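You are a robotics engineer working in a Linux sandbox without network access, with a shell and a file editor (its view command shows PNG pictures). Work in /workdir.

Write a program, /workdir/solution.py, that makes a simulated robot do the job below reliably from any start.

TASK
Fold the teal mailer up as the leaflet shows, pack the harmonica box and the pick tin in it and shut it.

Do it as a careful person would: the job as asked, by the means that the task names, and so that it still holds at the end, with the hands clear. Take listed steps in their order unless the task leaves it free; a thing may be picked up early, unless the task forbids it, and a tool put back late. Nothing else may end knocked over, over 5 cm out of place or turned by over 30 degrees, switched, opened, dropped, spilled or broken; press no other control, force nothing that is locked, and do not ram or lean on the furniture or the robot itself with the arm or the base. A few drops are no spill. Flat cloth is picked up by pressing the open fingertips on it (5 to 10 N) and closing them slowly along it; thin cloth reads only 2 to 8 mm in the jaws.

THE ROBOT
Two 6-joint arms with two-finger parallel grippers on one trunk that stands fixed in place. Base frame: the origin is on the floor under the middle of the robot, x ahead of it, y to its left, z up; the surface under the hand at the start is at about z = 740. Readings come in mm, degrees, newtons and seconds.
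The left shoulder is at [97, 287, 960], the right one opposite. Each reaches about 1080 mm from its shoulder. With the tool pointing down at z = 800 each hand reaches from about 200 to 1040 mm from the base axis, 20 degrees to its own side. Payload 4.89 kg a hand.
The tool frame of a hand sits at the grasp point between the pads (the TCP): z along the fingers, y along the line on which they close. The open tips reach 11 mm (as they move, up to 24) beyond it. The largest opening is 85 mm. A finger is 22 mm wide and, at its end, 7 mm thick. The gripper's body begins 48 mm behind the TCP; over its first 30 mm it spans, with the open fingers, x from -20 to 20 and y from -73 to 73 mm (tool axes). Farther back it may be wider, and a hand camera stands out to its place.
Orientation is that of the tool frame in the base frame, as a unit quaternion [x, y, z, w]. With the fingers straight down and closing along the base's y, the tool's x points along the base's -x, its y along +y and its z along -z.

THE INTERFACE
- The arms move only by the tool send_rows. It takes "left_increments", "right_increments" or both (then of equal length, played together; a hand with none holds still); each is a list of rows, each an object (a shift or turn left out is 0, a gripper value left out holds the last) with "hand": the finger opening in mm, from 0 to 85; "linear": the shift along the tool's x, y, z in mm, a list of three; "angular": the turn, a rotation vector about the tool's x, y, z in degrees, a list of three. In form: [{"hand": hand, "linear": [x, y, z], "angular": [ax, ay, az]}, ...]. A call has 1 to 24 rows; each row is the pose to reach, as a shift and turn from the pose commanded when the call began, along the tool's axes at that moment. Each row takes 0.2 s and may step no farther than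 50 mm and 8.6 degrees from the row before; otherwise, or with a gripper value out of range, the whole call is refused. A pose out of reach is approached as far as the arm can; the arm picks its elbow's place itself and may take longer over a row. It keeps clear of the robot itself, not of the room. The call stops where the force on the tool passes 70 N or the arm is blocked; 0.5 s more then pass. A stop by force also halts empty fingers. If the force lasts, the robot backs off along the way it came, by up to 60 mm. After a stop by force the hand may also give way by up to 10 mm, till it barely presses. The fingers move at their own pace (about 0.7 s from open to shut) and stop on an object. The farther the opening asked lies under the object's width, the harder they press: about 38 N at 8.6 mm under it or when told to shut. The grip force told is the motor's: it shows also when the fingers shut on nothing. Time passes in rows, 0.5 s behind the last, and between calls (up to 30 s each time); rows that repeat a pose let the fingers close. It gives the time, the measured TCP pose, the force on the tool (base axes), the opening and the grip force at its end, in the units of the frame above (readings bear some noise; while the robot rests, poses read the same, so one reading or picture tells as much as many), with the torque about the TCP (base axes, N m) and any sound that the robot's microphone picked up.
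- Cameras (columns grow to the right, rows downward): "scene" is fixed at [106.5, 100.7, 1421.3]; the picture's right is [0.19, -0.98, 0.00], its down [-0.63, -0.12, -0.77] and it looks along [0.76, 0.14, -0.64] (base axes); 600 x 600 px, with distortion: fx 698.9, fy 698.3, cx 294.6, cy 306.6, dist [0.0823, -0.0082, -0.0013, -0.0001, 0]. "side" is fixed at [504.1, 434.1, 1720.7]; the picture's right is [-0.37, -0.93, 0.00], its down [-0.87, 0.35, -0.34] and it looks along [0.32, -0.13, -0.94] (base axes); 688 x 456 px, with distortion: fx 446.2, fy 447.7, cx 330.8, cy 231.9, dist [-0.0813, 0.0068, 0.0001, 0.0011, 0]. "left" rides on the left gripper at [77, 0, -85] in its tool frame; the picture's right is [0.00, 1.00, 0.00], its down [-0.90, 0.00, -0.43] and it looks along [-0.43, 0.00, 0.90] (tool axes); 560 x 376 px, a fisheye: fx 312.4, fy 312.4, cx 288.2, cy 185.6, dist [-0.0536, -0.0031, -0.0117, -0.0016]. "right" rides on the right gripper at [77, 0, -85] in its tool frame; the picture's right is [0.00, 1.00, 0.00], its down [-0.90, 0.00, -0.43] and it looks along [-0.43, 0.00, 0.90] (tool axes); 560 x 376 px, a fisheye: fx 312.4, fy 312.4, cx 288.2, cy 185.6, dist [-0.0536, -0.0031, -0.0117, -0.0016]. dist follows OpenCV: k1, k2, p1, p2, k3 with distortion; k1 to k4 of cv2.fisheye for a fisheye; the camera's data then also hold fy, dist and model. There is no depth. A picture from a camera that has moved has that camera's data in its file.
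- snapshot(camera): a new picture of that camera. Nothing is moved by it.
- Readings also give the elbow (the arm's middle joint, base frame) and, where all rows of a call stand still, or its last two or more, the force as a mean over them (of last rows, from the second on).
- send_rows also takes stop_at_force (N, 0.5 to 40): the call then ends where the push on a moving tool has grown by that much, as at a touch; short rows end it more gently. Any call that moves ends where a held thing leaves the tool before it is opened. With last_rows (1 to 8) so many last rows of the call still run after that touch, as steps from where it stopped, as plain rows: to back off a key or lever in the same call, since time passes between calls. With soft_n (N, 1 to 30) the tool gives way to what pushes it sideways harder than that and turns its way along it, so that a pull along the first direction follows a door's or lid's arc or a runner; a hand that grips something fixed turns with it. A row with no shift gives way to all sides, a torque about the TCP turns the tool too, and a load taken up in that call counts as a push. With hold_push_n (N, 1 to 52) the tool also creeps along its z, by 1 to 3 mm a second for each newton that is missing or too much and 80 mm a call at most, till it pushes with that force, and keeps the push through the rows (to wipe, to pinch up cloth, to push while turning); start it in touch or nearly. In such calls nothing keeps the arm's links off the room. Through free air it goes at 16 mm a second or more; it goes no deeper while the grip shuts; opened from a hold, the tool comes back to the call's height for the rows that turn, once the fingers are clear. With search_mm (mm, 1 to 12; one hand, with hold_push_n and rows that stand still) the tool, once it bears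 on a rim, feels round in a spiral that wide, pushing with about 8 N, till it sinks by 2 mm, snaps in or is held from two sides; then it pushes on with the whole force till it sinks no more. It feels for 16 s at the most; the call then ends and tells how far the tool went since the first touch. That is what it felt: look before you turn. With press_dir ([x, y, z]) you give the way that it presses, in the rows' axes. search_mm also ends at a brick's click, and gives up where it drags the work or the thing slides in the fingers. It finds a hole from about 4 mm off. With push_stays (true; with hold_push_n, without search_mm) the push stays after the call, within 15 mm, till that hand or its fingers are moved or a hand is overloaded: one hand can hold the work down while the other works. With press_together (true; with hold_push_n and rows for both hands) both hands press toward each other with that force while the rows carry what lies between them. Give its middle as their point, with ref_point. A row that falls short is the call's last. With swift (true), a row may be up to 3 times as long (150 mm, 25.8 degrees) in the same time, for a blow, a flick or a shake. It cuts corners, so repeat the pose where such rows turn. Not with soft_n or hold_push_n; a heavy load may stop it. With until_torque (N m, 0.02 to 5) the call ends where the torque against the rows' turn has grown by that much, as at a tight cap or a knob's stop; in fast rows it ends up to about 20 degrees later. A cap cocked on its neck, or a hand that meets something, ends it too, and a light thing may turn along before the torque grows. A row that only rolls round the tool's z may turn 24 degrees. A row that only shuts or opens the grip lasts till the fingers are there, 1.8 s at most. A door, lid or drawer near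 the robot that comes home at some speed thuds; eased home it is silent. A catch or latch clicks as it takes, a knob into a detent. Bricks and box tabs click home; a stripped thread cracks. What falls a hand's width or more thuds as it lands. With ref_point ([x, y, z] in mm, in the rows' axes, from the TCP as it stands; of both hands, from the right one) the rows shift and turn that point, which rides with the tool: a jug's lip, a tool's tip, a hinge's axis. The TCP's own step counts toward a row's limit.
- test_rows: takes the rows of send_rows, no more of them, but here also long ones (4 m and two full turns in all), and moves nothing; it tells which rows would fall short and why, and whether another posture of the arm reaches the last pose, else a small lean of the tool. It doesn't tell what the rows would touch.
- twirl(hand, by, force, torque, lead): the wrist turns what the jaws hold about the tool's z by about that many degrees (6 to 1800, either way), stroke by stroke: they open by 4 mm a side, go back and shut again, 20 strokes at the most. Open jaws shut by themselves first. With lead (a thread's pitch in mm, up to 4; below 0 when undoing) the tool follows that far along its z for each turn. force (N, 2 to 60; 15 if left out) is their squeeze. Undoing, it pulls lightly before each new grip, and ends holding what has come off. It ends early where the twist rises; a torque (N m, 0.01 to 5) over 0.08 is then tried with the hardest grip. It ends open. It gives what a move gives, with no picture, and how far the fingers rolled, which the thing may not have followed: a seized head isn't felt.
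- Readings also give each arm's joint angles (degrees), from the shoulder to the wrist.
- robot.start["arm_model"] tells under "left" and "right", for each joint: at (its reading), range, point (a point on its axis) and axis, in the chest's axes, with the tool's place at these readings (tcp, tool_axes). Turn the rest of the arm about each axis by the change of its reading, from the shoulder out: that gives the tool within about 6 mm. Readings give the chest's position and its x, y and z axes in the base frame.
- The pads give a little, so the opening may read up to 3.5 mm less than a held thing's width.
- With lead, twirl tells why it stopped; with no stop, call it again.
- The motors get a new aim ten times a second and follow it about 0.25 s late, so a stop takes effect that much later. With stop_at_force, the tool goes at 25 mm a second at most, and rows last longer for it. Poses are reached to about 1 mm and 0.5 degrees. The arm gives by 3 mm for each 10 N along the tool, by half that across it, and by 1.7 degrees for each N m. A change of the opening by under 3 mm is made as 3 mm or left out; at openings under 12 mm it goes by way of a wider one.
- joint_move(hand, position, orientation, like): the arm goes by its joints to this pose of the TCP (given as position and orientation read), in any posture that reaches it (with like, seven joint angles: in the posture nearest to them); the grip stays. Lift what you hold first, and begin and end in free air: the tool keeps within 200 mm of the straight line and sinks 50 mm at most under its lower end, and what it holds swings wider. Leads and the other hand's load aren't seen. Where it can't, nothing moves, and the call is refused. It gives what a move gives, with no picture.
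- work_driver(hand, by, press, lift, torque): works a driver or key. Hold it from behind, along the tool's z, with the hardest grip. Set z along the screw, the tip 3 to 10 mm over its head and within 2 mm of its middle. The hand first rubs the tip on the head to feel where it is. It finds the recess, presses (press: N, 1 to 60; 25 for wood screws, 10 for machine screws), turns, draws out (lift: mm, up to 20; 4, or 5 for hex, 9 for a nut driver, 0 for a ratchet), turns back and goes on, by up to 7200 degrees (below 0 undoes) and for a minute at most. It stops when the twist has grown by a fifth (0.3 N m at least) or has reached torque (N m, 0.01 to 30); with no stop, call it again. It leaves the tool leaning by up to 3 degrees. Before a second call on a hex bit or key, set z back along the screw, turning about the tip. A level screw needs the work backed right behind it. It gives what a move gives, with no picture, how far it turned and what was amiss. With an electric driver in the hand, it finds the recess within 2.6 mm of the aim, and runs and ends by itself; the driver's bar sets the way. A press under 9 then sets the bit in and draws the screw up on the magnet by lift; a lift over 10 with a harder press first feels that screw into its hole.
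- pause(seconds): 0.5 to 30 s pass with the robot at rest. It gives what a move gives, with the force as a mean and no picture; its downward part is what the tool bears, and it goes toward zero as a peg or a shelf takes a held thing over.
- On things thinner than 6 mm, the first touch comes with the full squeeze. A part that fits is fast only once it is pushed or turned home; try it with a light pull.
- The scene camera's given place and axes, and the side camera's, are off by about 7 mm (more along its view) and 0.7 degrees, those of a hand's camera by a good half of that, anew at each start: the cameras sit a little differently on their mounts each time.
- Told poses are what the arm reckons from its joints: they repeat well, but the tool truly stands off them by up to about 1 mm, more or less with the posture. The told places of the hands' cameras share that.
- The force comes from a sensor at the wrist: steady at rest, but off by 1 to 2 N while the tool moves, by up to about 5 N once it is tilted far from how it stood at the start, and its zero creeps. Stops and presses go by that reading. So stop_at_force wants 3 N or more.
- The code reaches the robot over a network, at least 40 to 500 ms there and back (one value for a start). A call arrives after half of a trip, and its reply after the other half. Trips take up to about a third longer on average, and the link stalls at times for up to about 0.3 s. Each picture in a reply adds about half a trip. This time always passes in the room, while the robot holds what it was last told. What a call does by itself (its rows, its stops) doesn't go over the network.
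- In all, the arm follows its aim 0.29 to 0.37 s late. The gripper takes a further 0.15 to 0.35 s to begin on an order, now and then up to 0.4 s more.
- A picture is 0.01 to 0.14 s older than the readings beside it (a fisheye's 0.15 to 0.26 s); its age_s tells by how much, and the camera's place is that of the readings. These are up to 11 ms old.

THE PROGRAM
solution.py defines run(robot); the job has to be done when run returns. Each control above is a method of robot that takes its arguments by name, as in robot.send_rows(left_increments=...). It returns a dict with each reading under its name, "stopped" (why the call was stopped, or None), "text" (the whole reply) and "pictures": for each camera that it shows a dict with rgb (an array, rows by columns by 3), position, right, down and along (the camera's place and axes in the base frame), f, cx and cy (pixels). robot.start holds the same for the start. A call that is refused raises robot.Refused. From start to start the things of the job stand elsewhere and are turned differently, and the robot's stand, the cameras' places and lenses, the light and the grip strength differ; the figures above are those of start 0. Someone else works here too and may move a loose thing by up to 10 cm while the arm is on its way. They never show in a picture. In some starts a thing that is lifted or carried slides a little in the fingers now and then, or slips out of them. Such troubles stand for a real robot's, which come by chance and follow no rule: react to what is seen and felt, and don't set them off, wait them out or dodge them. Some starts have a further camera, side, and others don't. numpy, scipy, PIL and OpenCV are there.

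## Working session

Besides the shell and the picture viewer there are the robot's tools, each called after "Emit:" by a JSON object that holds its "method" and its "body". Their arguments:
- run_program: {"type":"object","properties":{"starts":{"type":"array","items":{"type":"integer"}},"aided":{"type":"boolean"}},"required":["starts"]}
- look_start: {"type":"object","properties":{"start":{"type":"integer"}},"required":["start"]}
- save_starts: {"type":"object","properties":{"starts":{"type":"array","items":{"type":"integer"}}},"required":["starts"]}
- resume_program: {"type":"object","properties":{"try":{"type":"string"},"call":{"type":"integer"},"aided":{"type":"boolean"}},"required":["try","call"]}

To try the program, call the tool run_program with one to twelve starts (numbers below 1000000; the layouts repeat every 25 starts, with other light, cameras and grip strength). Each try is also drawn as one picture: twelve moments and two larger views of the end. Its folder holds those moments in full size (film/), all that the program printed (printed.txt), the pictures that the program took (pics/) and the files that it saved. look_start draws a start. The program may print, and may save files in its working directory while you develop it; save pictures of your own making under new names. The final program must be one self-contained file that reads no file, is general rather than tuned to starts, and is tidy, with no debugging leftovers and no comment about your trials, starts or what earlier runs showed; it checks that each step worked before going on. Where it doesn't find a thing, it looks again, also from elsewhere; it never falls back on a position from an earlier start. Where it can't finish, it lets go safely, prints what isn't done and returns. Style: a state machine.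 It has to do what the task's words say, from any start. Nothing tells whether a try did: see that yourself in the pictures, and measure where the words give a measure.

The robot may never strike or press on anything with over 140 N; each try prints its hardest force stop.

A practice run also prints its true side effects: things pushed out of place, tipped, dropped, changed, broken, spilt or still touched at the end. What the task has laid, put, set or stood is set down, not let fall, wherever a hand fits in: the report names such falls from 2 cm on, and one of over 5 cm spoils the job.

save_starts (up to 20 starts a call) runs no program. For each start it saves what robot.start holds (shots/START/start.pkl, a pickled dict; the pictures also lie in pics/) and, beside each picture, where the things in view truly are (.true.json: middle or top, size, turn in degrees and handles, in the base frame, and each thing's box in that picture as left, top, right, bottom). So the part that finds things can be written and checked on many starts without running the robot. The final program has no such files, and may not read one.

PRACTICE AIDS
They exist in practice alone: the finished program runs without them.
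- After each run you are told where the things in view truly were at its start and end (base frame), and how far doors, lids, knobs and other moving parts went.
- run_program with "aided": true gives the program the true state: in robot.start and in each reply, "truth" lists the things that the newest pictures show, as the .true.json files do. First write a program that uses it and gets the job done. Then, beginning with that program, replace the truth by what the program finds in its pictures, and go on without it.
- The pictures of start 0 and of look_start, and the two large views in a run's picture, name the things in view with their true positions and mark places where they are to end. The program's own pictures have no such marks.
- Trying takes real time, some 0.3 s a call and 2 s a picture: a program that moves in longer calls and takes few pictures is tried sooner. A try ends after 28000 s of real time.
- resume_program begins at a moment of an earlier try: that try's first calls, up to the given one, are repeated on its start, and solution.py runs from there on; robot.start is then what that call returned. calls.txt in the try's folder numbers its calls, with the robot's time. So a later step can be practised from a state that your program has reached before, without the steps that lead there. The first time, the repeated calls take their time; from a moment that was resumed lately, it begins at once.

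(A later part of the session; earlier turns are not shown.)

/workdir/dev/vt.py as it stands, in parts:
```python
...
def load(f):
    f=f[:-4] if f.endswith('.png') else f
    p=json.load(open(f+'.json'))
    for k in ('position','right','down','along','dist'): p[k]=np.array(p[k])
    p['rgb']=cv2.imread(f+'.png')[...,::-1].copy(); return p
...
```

```bash
cd /workdir; cat dev/mock.py dev/model.py dev/chk.py; sed -n 1,158p dev/lib0.py; cat dev/vt.py
```

```text
import pickle,json,sys,glob
import numpy as np
from scipy.spatial.transform import Rotation as Rot
from lib0 import T,ik,HANDS
class Mock:
    class Refused(Exception): pass
    def __init__(s,n):
        s.start=pickle.load(open(f'/workdir/shots/{n}/start.pkl','rb'))
        s.start['truth']=json.load(open(f'/workdir/shots/{n}/pics/000_scene.true.json'))['things']
        s.st=dict(s.start); s.P={h:T(Rot.from_quat(s.start[h+'_orientation']).as_matrix(),s.start[h+'_position']) for h in HANDS}
        s.log=[]; s.w={h:85. for h in HANDS}; s.calls=0
    def send_rows(s,**kw):
        P0=dict(s.P); n=max(len(kw.get(h+'_increments',[])) for h in HANDS); s.calls+=1
        for i in range(n):
            for h in HANDS:
                if h+'_increments' in kw:
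                    r=kw[h+'_increments'][i]
                    s.P[h]=P0[h]@T(Rot.from_rotvec(np.radians(r.get('angular',[0,0,0]))).as_matrix(),r.get('linear',[0,0,0]))
                    s.w[h]=r.get('hand',s.w[h])
            s.log.append((dict(s.P),dict(s.w)))
        for h in HANDS:
            s.st[h+'_position']=list(s.P[h][:3,3]); s.st[h+'_orientation']=list(Rot.from_matrix(s.P[h][:3,:3]).as_quat()); s.st[h+'_opening']=s.w[h]
        s.st['clock']+=0.2*n+0.9
        return dict(s.st)
    def snapshot(s,camera): return dict(s.st)
    def pause(s,seconds): return dict(s.st)
if __name__=='__main__':
    g={}; exec(open(sys.argv[1]).read(),g); m=Mock(int(sys.argv[2])); g['run'](m); print('clock',m.st['clock'],'calls',m.calls)
from lib0 import *
from scipy.spatial import ConvexHull, cKDTree
def mir(P): return [(-x,y) for x,y in P]
def flip(P): return [(x,-y) for x,y in P]
def rect(x0,x1,y0,y1): return [(x0,y0),(x1,y0),(x1,y1),(x0,y1)]
EAR=[(80,48),(117,48),(120.6,52),(120.6,88),(96.5,102),(80,103.5)]
WING=[(71.4,108.7),(78,110),(87,113),(97,118),(108.5,129),(122,145.5),(122,168),(71.4,186)]
PAN={'base':(None,None,None,rect(-83.1,83.1,-45.5,45.5)),
 'front':('base',(0,-45.5),(-1,0,0),rect(-80,80,-105.5,-45.5)),
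 'back':('base',(0,45.5),(1,0,0),rect(-80,80,45.5,106.4)),
 'lid':('back',(0,106.4),(1,0,0),rect(-71.4,71.4,106.4,194)),
 'tuck':('lid',(0,194),(1,0,0),[(-66.5,194),(66.5,194),(66.5,233),(61,245),(49,250),(-49,250),(-61,245),(-66.5,233)])}
for k,s in (('R',1),('L',-1)):
    m=(lambda P:P) if s>0 else mir; ax=(0,-s,0)
    PAN['fear'+k]=('front',(80*s,0),ax,m(flip(EAR))); PAN['bear'+k]=('back',(80*s,0),ax,m(EAR))
    PAN['wing'+k]=('lid',(71.4*s,0),ax,m(WING))
    PAN['out'+k]=('base',(83.1*s,0),ax,m(rect(83.1,144.3,-45.5,45.5)))
    PAN['top'+k]=('out'+k,(144.3*s,0),ax,m(rect(144.3,151.1,-42.5,42.5)))
    PAN['in'+k]=('top'+k,(151.1*s,0),ax,m([(151.1,-42.5),(210,-39.7),(210,39.7),(151.1,42.5)]))
def frames(ang,B=np.eye(4)):
    F={}
    for n,(par,c,ax,P) in PAN.items():
        if par is None: F[n]=B; continue
        c=V(*c,1.5); R=rot(ax,ang.get(n,0)); F[n]=F[par]@T(R,c-R@c)
    return F
def prism(P): return np.array([(x,y,z) for x,y in P for z in (0,3)],float)
def boxp(x,y,z): return np.array([(a,b,c) for a in x for b in y for c in z],float)
def link(a,b,r,hx):
    t=np.linspace(0,2*np.pi,8,endpoint=False)
    return np.array([(x,p[0]+r*np.cos(k),p[1]+r*np.sin(k)) for x in (-hx,hx) for p in (a,b) for k in t])
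def cyl(r,z0,z1):
    return np.array([(r*np.cos(k),r*np.sin(k),z) for z in (z0,z1) for k in np.linspace(0,2*np.pi,12,endpoint=False)])
def gripper(w):
    tz=tipz(w); h=w/2; G={}
    P=V(7.5+h,tz-44.5); O=P+V(18,-6.5); S=V(13.2,-77.3); D=V(30.6,-83.3)
    K=O+(D-S)-V(18,-6.5)+V(0,0); a=math.atan2(*(P-S))-math.atan2(37,44)
    E=D+V(31.5*math.cos(a)-4.1*math.sin(a),-31.5*math.sin(a)-4.1*math.cos(a))
    for k,s in (('a',1),('b',-1)):
        m=V(1,s,1)
        G['pad'+k]=np.vstack([boxp((-11,11),(h,h+7),(tz-37.5,tz)),boxp((-8,8),(h,h+11),(tz-37.5,tz-6))])*m
        G['fol'+k]=np.vstack([link(P,O,6,13.5),boxp((-8,8),(h+5,h+12),(tz-33,tz-32))])*m
        G['cpl'+k]=link(O,E,6,11)*m; G['drv'+k]=link(D,E,9,11)*m; G['spr'+k]=link(S,P,6,19.5)*m
    G['palm']=np.vstack([boxp((-20,20),(-22,22),(-80,-50)),cyl(39,-142,-78)])
    G['wrist']=cyl(41,-290,-142)
    G['cam']=boxp((62,98),(-15,15),(-114,-78)); G['brk']=boxp((30,70),(-8,8),(-122,-98)); G['blk']=boxp((-50,-30),(-19,19),(-118,-82))
    return G
_c={}
def cloud(P,step=4.):
    H=ConvexHull(P); out=[P[H.vertices]]
    for t in P[H.simplices]:
        n=int(max(np.linalg.norm(t[i]-t[i-1]) for i in range(3))/step)+1
        i,j=np.meshgrid(np.arange(n+1),np.arange(n+1)); k=i+j<=n
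        out.append(t[0]+np.outer(i[k]/n,t[1]-t[0])+np.outer(j[k]/n,t[2]-t[0]))
    Q=np.vstack(out); return Q[np.unique(np.round(Q/(step*.6)),axis=0,return_index=True)[1]]
def gcloud(w):
    w=round(w/2)*2
    if w not in _c:
        G=gripper(w); parts={n:cloud(P,2 if n[:3]=='pad' else 4 if n[:3] in('fol','spr','cpl') else 8) for n,P in G.items()}
        _c[w]=(np.vstack(list(parts.values())),np.array(sum([[n[:3]]*len(p) for n,p in parts.items()],[])))
    return _c[w]
EQ={n:ConvexHull(np.array(v[3],float)).equations for n,v in PAN.items()}
def pdist(n,Q):
    d=(Q[:,:2]@EQ[n][:,:2].T+EQ[n][:,2]).max(1); z=np.abs(Q[:,2]-1.5)-1.5
    return np.hypot(np.maximum(d,0),np.maximum(z,0))+np.minimum(np.maximum(d,z),0)
def clear(M,w,F,lim=4):
    Q,names=gcloud(w); out={}
    for n in F:
        d=pdist(n,app(inv(F[n])@M,Q)); 
        if d.min()<lim: out[n]=(round(float(d.min()),1),'+'.join(sorted(set(names[d<max(d.min()+.5,0.5)]))))
    return out
def armpts(h,M):
    q,sl,(sh,e1,e2,w0,w1,w2)=ik(h,M); n=unit(w1-w0); a5=unit(w2-w1); out=[]
    for a,b,r in ((sh,e1,60),(e1-n*55,e2+n*20,62),(e2,w0,42),(w0-n*40,w1,42),(w1-a5*50,w2,42),(w2-M[:3,2]*50,w2+M[:3,2]*100,42)):
        out+=[(*(a+(b-a)*t),r) for t in np.linspace(0,1,int(np.linalg.norm(b-a)/20)+2)]
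    return np.array(out)
def handgap(ML,wl,MR,wr):
    A=app(ML,gcloud(wl)[0][::3]); B=app(MR,gcloud(wr)[0][::3]); a=armpts('left',ML); b=armpts('right',MR)
    ta,tb=cKDTree(A),cKDTree(B)
    return min((v,k) for k,v in zip(('gg','Ag','gA','AA'),(tb.query(A)[0].min(),(tb.query(a[:,:3])[0]-a[:,3]).min(),(ta.query(b[:,:3])[0]-b[:,3]).min(),(np.linalg.norm(a[:,None,:3]-b[None,:,:3],axis=2)-a[:,None,3]-b[None,:,3]).min())))
def tablegap(h,M,w,edge):
    Q,names=gcloud(w); Q=app(M,Q); a=armpts(h,M)
    def d(P):
        o=edge-(P[:,0]-P[:,1])/2**.5; z=P[:,2]-740
        return np.hypot(np.maximum(o,0),np.maximum(z,0))+np.minimum(np.maximum(o,z),0)
    g=d(Q); body=names!='pad'
    return g[~body].min(),g[body].min(),(d(a[:,:3])-a[:,3]).min()
def draw(scenes,fn,views=((0,0),(90,0),(0,90)),s=1.0,span=(460,330),cols=None,ctr=(0,30,90)):
    ims=[]
    for title,ang,hands in scenes:
        F=frames(ang); objs=[(app(F[n],prism(PAN[n][3])),(160,170,40)) for n in F]
        for k,(M,w) in enumerate(hands): objs+=[(app(M,P),((90,90,200),(200,120,90))[k] if n[:3]!='pad' else (40,40,40)) for n,P in gripper(w).items()]
        for az,el in views:
            f=rot(Z,az)@V(0,cs(el)[0],-cs(el)[1]); r=rot(Z,az)@V(1,0,0); up=np.cross(r,f)
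            im=np.full((int(span[1]*s),int(span[0]*s),3),255,np.uint8)
            for P,c in sorted(objs,key=lambda o:-o[0].mean(0)@f):
                P=P-V(*ctr); uv=cv2.convexHull(np.round(np.c_[(P@r+span[0]/2)*s,(span[1]/2-P@up)*s]).astype(np.int32))
                o=im.copy(); cv2.fillConvexPoly(o,uv,c); im=cv2.addWeighted(o,.5,im,.5,0); cv2.polylines(im,[uv],True,(0,0,0),1)
            cv2.putText(im,title,(4,14),0,.45,(0,0,0)); im[:,-1]=0; im[-1]=0; ims.append(im)
    cols=cols or len(views)
    while len(ims)%cols: ims.append(ims[0]*0+255)
    cv2.imwrite(fn,np.vstack([np.hstack(ims[i:i+cols]) for i in range(0,len(ims),cols)]))
if __name__=='__main__':
    import sys,glob; sys.path.insert(0,'../tmp'); from o2 import load
    fs=sorted(glob.glob('../runs/008_start13/pics/*_left.png'))[6:9]; ims=[]
    for f,(p,q,w) in zip((fs[0],fs[2]),(([572.8, 336.8, 878.4],[-0.467, 0.595, 0.461, 0.463],0),([573.5, 365.3, 899.4],[-0.278, 0.672, 0.625, 0.283],0))):
        P=load(f[:-4]); M=T(Rot.from_quat(q).as_matrix(),p); im=cv2.resize(P['rgb'],None,fx=2.2,fy=2.2,interpolation=cv2.INTER_CUBIC)
        for n,G in gripper(w).items():
            cv2.polylines(im,[cv2.convexHull((project(P,app(M,cloud(G)))*2.2).astype(np.int32))],True,(255,255,0),1)
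        ims.append(im[:560,:900])
    cv2.imwrite('../tmp/a.png',np.hstack(ims)[...,::-1])
import sys,os,pickle,json,glob
from model import *
import mock
src=open('lib0.py').read()+open(sys.argv[1]).read(); open('../solution.py','w').write(src)
os.chdir('../tmp'); g={}; exec(src,g); m=mock.Mock(int(sys.argv[2]))
if len(sys.argv)>3:
    B=T(rot(Z,float(sys.argv[5])),(float(sys.argv[3]),float(sys.argv[4]),740))
    for t in m.start['truth']:
        if t['name']=='teal mailer': t['centre']=list(B[:3,3]); t['yaw']=yaw(B)
    for h,e in zip(HANDS,sys.argv[6:8]):
        M=eval(e,{**g,'B':B}); m.P[h]=M
        for d in (m.start,m.st): d[h+'_position']=list(M[:3,3]); d[h+'_orientation']=list(Rot.from_matrix(M[:3,:3]).as_quat())
bots=[]; tags=[]
def say(b,tag,B=None,out=False):
    if tag=='dragged':
        for t in m.start['truth']:
            if t['name']=='teal mailer': t['centre']=list(B[:3,3]); t['yaw']=yaw(B)
    bots[:]=[b]; tags.append((tag,len(m.log)))
g['say']=say; g['log']=lambda *a:None
g['run'](m); b=bots[0]; print('clock',m.st['clock'],'calls',m.calls)
i0=0; last=None
for tag,i1 in tags:
    if i1==i0: continue
    L=m.log[i0:i1]; hg=min(handgap(P['left'],w['left'],P['right'],w['right']) for P,w in L[::2]+L[-1:])
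    tg={h:np.array([tablegap(h,P[h],w[h],b.edge) for P,w in L]).min(0) for h in HANDS}
    q={h:np.array([ik(h,P[h])[0] for P,w in m.log[max(0,i0-1):i1]]) for h in HANDS}
    print('%-10s hands %4.0f%s table L%s R%s'%(tag,*hg,tg['left'].round(),tg['right'].round()),*[q[h][-1].round().astype(int) for h in HANDS],*[round(np.abs(np.diff(q[h],axis=0)).max()) for h in HANDS])
    i0=i1
pickle.dump((m.log,tags,b.box()),open('log.pkl','wb'))
import math, time, pickle
import numpy as np, cv2
from scipy.spatial.transform import Rotation as Rot
np.set_printoptions(precision=1,suppress=True,linewidth=200)
HANDS=('left','right')
Z=np.array([0,0,1.])
def V(*a): return np.array(a,float)
def unit(v):
    v=np.asarray(v,float); return v/np.linalg.norm(v)
def rot(axis,deg): return Rot.from_rotvec(unit(axis)*math.radians(deg)).as_matrix()
def T(R=np.eye(3),p=(0,0,0)):
    M=np.eye(4); M[:3,:3]=R; M[:3,3]=p; return M
def inv(M): return T(M[:3,:3].T,-M[:3,:3].T@M[:3,3])
def app(M,P): return np.asarray(P,float)@M[:3,:3].T+M[:3,3]
def rotvec(R): return np.degrees(Rot.from_matrix(R).as_rotvec())
def axes(z,x):
    z=unit(z); x=np.asarray(x,float); x=unit(x-z*(x@z)); return np.column_stack([x,np.cross(z,x),z])
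def blend(A,B,t):
    return T(A[:3,:3]@Rot.from_rotvec(t*Rot.from_matrix(A[:3,:3].T@B[:3,:3]).as_rotvec()).as_matrix(),A[:3,3]*(1-t)+B[:3,3]*t)
def tipz(w): return -32.8+math.sqrt(57.5**2-(w/2-5.7)**2)
def project(p,P):
    d=np.asarray(P,float)-p['position']
    x=d@p['right'];y=d@p['down'];z=d@p['along']
    k=p['dist']
    if p['model']=='fisheye':
        r=np.hypot(x,y)+1e-9; t=np.arctan2(r,z); t2=t*t
        td=t*(1+k[0]*t2+k[1]*t2**2+k[2]*t2**3+k[3]*t2**4)
        u=x/r*td;v=y/r*td
    else:
        a=x/z;b=y/z;r2=a*a+b*b;f=1+k[0]*r2+k[1]*r2**2+k[4]*r2**3
        u=a*f+2*k[2]*a*b+k[3]*(r2+2*a*a); v=b*f+k[2]*(r2+2*b*b)+2*k[3]*a*b
    return np.stack([p['f']*u+p['cx'],p['fy']*v+p['cy']],-1)
LIM=np.array([[-170,170],[-95,112],[2,164],[-66,273],[-170,170],[-175,175]],float)
def ik(h,M):
    s=1 if h=='left' else -1
    base=V(60,420*s,960); zt=M[:3,2]; W=M[:3,3]-242*zt-base
    phi=math.atan2(W[1],W[0])+s*math.asin(min(1,134/math.hypot(W[0],W[1])))
    e=V(math.cos(phi),math.sin(phi),0); n=V(-e[1],e[0],0)
    sd=zt@n; a5=np.cross(unit(zt-sd*n),n); W1=W-100*a5
    re,rz=W1@e,W1[2]; d=math.hypot(re,rz)
    q4=math.acos(np.clip((d*d-425**2-392**2)/(2*425*392),-1,1))
    q2=math.atan2(re,rz)-math.atan2(392*math.sin(q4),425+392*math.cos(q4))
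    th=math.atan2(a5@e,a5[2])
    if th<-math.pi/2: th+=2*math.pi
    q7=-s*math.atan2(np.cross(-a5,M[:3,0])@zt,-a5@M[:3,0])
    q=np.degrees([-s*phi,q2,q4,math.pi/2+q2+q4-th,math.pi/2+s*math.asin(sd),q7])
    sh=base-138*s*n; e1=sh+425*(math.sin(q2)*e+math.cos(q2)*Z); e2=e1+131*s*n
    w0=e2+392*(math.sin(q2+q4)*e+math.cos(q2+q4)*Z); w1=w0-127*s*n
    return q,817-d,[sh,e1,e2,w0,w1,w1+100*a5]
class Bot:
    def __init__(s,robot):
        s.r=robot; s.last=robot.start; s.truth={}
        s.cmd={h:s.pose(h) for h in HANDS}
        s.take(robot.start); s.n=0
    def pose(s,h):
        return T(Rot.from_quat(s.last[h+'_orientation']).as_matrix(),s.last[h+'_position'])
    def take(s,r):
        s.last={**s.last,**r}
        tr=r.get('truth')
        if r.get('heard'): print('HEARD',r['heard']); log('HEARD',r['heard'])
        if tr:
            if isinstance(tr,dict): tr=tr.get('things',[])
            s.fresh={t['name']:t for t in tr}
            s.truth.update(s.fresh)
        return r
    def angles(s):
        return {n[12:]:t['now'] for n,t in s.fresh.items() if 'now' in t and abs(t['now'])>0.4}
    def box(s):
        m=s.truth['teal mailer']; return T(rot(Z,m['yaw']),(m['centre'][0],m['centre'][1],740))
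    def snap(s,c):
        r=s.take(s.r.snapshot(camera=c)); return r['pictures'][c]
    def move(s,paths,grip=None,mm=45,deg=8,**kw):
        grip=grip or {}
        n=max(len(v) for v in paths.values())
        paths={h:[s.cmd[h]]+list(v)+[v[-1]]*(n-len(v)) for h,v in paths.items()}
        rows={h:[] for h in paths}
        for i in range(n):
            k=1
            for h,v in paths.items():
                D=inv(v[i])@v[i+1]
                k=max(k,math.ceil(np.linalg.norm(D[:3,3])/mm),math.ceil(np.linalg.norm(rotvec(D[:3,:3]))/deg))
            for h,v in paths.items():
                rows[h]+=[blend(v[i],v[i+1],(j+1)/k) for j in range(k)]
        N=len(next(iter(rows.values())))
        for h in rows:
            for M in rows[h]:
                q,sl,_=ik(h,M)
                if sl<3 or (q<LIM[:,0]).any() or (q>LIM[:,1]).any(): print('IK?',h,q,sl); break
        for a in range(0,N,24):
            args={}
            for h in rows:
                out=[]
                for M in rows[h][a:a+24]:
                    D=inv(s.cmd[h])@M
                    row={'linear':[float(x) for x in D[:3,3]],'angular':[float(x) for x in rotvec(D[:3,:3])]}
                    if h in grip and a==0: row['hand']=float(grip[h])
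                    out.append(row)
                args[h+'_increments']=out
            r=s.take(s.r.send_rows(**args,**kw))
            for h in rows: s.cmd[h]=rows[h][a:a+24][-1]
            short=[k for k in r if 'out of reach' in k]
            if r['stopped'] or short:
                print('stopped:',(r['stopped'] or '')[:70],[r[k] for k in short])
                for h in rows: s.cmd[h]=s.pose(h)
                return r
        return r
    def rep(s,tag,h):
        B=s.box(); P=inv(B)@s.pose(h); C=inv(B)@s.cmd[h]
        print(tag,h,'t=%.1f'%s.last['clock'],'pos',P[:3,3],'err',P[:3,3]-C[:3,3],'F',B[:3,:3].T@s.last[h+'_force'],'w',s.last[h+'_opening'],s.angles())
def tool(B,tip,z,x,w=0,off=(0,0)):
    R=axes(z,x); return B@T(R,np.asarray(tip,float)-R@V(off[0],off[1],tipz(w)))
def cs(a): return math.cos(math.radians(a)),math.sin(math.radians(a))
def poke(B,p,z,x,d,w=0):
    R=axes(z,x); l=R.T@unit(d)
    off=(11*np.clip(l[0]*8,-1,1),(7+w/2)*np.clip(l[1]*8,-1,1))
    return tool(B,p,z,x,w,off)
X=V(1,0,0); Y=V(0,1,0)
TB=T(rot(Z,-135),(0,0,740))
def about(c,axis,deg):
    R=rot(axis,deg); c=np.asarray(c,float); return T(R,c-R@c)
def shift(*p): return T(np.eye(3),p)
def steps(a,b,d):
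    return np.linspace(a,b,max(1,math.ceil(abs(b-a)/d))+1)[1:]
def yaw(M): return math.degrees(math.atan2(M[1,0],M[0,0]))
def wrap(a): return (a+180)%360-180
def down(p,a,w=0): return tool(np.eye(4),p,-Z,rot(Z,a)@X,w)
def touch(p,R,n,w=0):
    l=R.T@unit(n); k=np.clip(l*8,-1,1)
    return T(R,np.asarray(p,float)-R@V(11*k[0],(7+w/2)*k[1],tipz(w)))
def FR(a): return about((0,-45.5,1.5),-X,a)
def BK(a): return about((0,45.5,1.5),X,a)
LOG=[]
def log(*a):
    open('log.txt','a').write(' '.join(str(x) for x in a)+'\n')
def short(b):
    return ' '.join('%s=%.0f'%(''.join(w[0] for w in k.split())+('2' if 'top' in k else ''),v) for k,v in sorted(b.angles().items()) if not (80<v<100 and ('wall' in k or 'ear' in k)))
def say(b,tag,B=None,out=False):
    m=b.truth['teal mailer']; B=b.box() if B is None else B; R=B[:3,:3].T
    t='%s t=%.0f box%s y%.1f t%s FL%s FR%s w%.1f/%.1f %s'%(tag,b.last['clock'],app(inv(B),m['centre']),wrap(m['yaw']-yaw(B)),m['tilt'],R@b.last['left_force'],R@b.last['right_force'],b.last['left_opening'],b.last['right_opening'],short(b))
    log(t)
    if out: print(t)
def prepare(b,D=58,U=560):
    edge=round(min((t['centre'][0]-t['centre'][1])/2**.5 for t in b.r.start['truth'] if t['name']=='yellow patch plug')-347)
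    b.edge=edge
    tin=b.truth['pick tin']; a=wrap(tin['yaw']-200); a=200+(a+90)%180-90
    c=V(*tin['centre'][:2],743); park=app(TB,(-280,edge+230,3))
    G=lambda p,a,z:down(p+z*Z,a,39)
    B=b.box(); goal=TB@shift(-U,edge+D,0); turn=wrap(yaw(goal)-yaw(B))
    P=lambda B,z:B@down((0,50,3+z),180+turn/2-yaw(goal),85)
    b.move({'right':[G(c,a,70),G(c,a,0),G(c,a,0)],'left':[P(B,150)]},{'right':70,'left':85})
    b.move({'right':[G(c,a,0)]*2},{'right':33})
    b.move({'right':[G(c,a,30),G(park,225,30),G(park,225,5),G(park,225,0),G(park,225,0)]})
    b.move({'right':[G(park,225,0)]},{'right':60})
    b.move({'right':[G(park,225,160)],'left':[P(B,10)]})
    def at(p,a): return T(rot(Z,a),app(TB,(p[0],edge+p[1],0)))@shift(0,-50,0)
    mid=(-U-35,D+40)
    b.move({'left':[P(B,0),P(B,-6),P(B,-6)]}); say(b,'press')
    b.move({'left':[P(at(mid,yaw(B)),-6),P(at(mid,yaw(goal)),-6),P(goal,-6),P(goal,-6),P(goal,60)]},mm=25,deg=6); say(b,'dragged',goal,True)
import sys,glob,json,time
exec(''.join(open(f).read() for f in sorted(glob.glob('/workdir/src/[abc]_*.py'))))
np.set_printoptions(precision=1,suppress=True,linewidth=200)
def load(f):
    f=f[:-4] if f.endswith('.png') else f
    p=json.load(open(f+'.json'))
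    for k in ('position','right','down','along','dist'): p[k]=np.array(p[k])
    p['rgb']=cv2.imread(f+'.png')[...,::-1].copy(); return p
def mounts(): return {(c,k):0. for c in CAMERAS for k in range(6)}
def view(f,m): return View(f.replace('.png','').split('_')[-1],load(f),m)
def truth(n):
    th={}
    for f in glob.glob(f'/workdir/shots/{n}/pics/*.true.json'):
        for t in json.load(open(f))['things']: th[t['name']]=t
    return th
def over(v,thing,sc=1,reach=3):
    im=cv2.resize(np.ascontiguousarray(v.lens['rgb'][...,::-1]),None,fx=sc,fy=sc,interpolation=cv2.INTER_CUBIC); F=thing.frames(thing.state)
    for n,c,o in thing.parts(F,v.pose()[:3,3]):
        for p in v.project(apply(F[n],o[0])): cv2.circle(im,tuple(np.int32((p+.5)*sc-.5+.5).tolist()),0 if sc<2 else 1,(255,0,255),-1)
    for n,P,t,nr in v.edges(thing,thing.state,reach):
        for p in t: cv2.circle(im,tuple(np.int32((p+.5)*sc).tolist()),1,(0,255,255),-1)
    return im
def mont(ims,cols,fn='/workdir/tmp/a.png'):
    H=max(i.shape[0] for i in ims); W=max(i.shape[1] for i in ims)
    ims=[cv2.copyMakeBorder(i,0,H-i.shape[0],0,W-i.shape[1],cv2.BORDER_CONSTANT) for i in ims]
    while len(ims)%cols: ims.append(ims[0]*0)
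    cv2.imwrite(fn,np.vstack([np.hstack(ims[i:i+cols]) for i in range(0,len(ims),cols)]))
AREA=(planar(740*.707+330*.707,740*.707-330*.707,-135,TABLE_Z),560,220)
def err(th,t): return vec(th.state['x']-t['centre'][0],th.state['y']-t['centre'][1],wrap(th.state['yaw']-t['yaw'],th.period))
```

```bash
cd /workdir; python3 -c "
import json,glob
th={}
for f in glob.glob('shots/2/pics/*.true.json'):
    for t in json.load(open(f))['things']: th[t['name']]=t
for k,t in th.items():
    if not k.startswith('teal mailer '): print({a:b for a,b in t.items() if a!='box'})
"; ls shots/2/pics runs | tr '\n' ' '
```

```text
{'name': 'teal mailer', 'centre': [767.0, 331.0, 741.0], 'size': [166.0, 91.0, 3.0], 'yaw': -128.0, 'tilt': 0, 'foot_top_z': [740.0, 743.0]}
{'name': 'harmonica box', 'centre': [1040.0, 521.0, 750.0], 'size': [108.0, 33.0, 21.0], 'yaw': 9.0, 'tilt': 0, 'foot_top_z': [740.0, 761.0]}
{'name': 'pick tin', 'centre': [592.0, 90.0, 748.0], 'size': [61.0, 39.0, 17.0], 'yaw': 23.0, 'tilt': 0, 'foot_top_z': [740.0, 757.0]}
{'name': 'yellow patch plug', 'centre': [682.0, -96.0, 747.0], 'size': [14.0, 14.0, 75.0], 'yaw': -43.0, 'tilt': 90, 'foot_top_z': [740.0, 754.0]}
{'name': 'yellow patch lead', 'centre': [581.0, -169.0, 743.0], 'corners': [[520.0, -206.0, 742.0], [544.0, -232.0, 742.0], [657.0, -121.0, 747.0], [629.0, -93.0, 747.0]], 'top_z': 747.0}
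{'name': 'blue patch plug', 'centre': [739.0, -152.0, 747.0], 'size': [14.0, 14.0, 75.0], 'yaw': -43.0, 'tilt': 90, 'foot_top_z': [740.0, 754.0]}
{'name': 'blue patch lead', 'centre': [637.0, -225.0, 743.0], 'corners': [[576.0, -268.0, 742.0], [600.0, -285.0, 742.0], [713.0, -177.0, 747.0], [685.0, -149.0, 747.0]], 'top_z': 747.0}
{'name': 'purple patch plug', 'centre': [767.0, -181.0, 747.0], 'size': [14.0, 14.0, 75.0], 'yaw': -43.0, 'tilt': 90, 'foot_top_z': [740.0, 754.0]}
runs: 003_start0 004_start0 004_start25 004_start50 005_start0 005_start25 005_start50 006_start0 006_start25 006_start50 007_start25 008_start0 008_start13 008_start25 008_start50 009_start0 009_start2 009_start25 010_start2 011_start2 012_start2 013_start2 014_start2 015_start10 015_start15 015_start4 015_start7 016_start2 017_start2 018_start2 019_start2 020_start2 021_start2 022_start2 023_start2  shots/2/pics: 000_left.json 000_left.png 000_left.true.json 000_right.json 000_right.png 000_right.true.json 000_scene.json 000_scene.png 000_scene.true.json 000_side.json 000_side.png 000_side.true.json 
```

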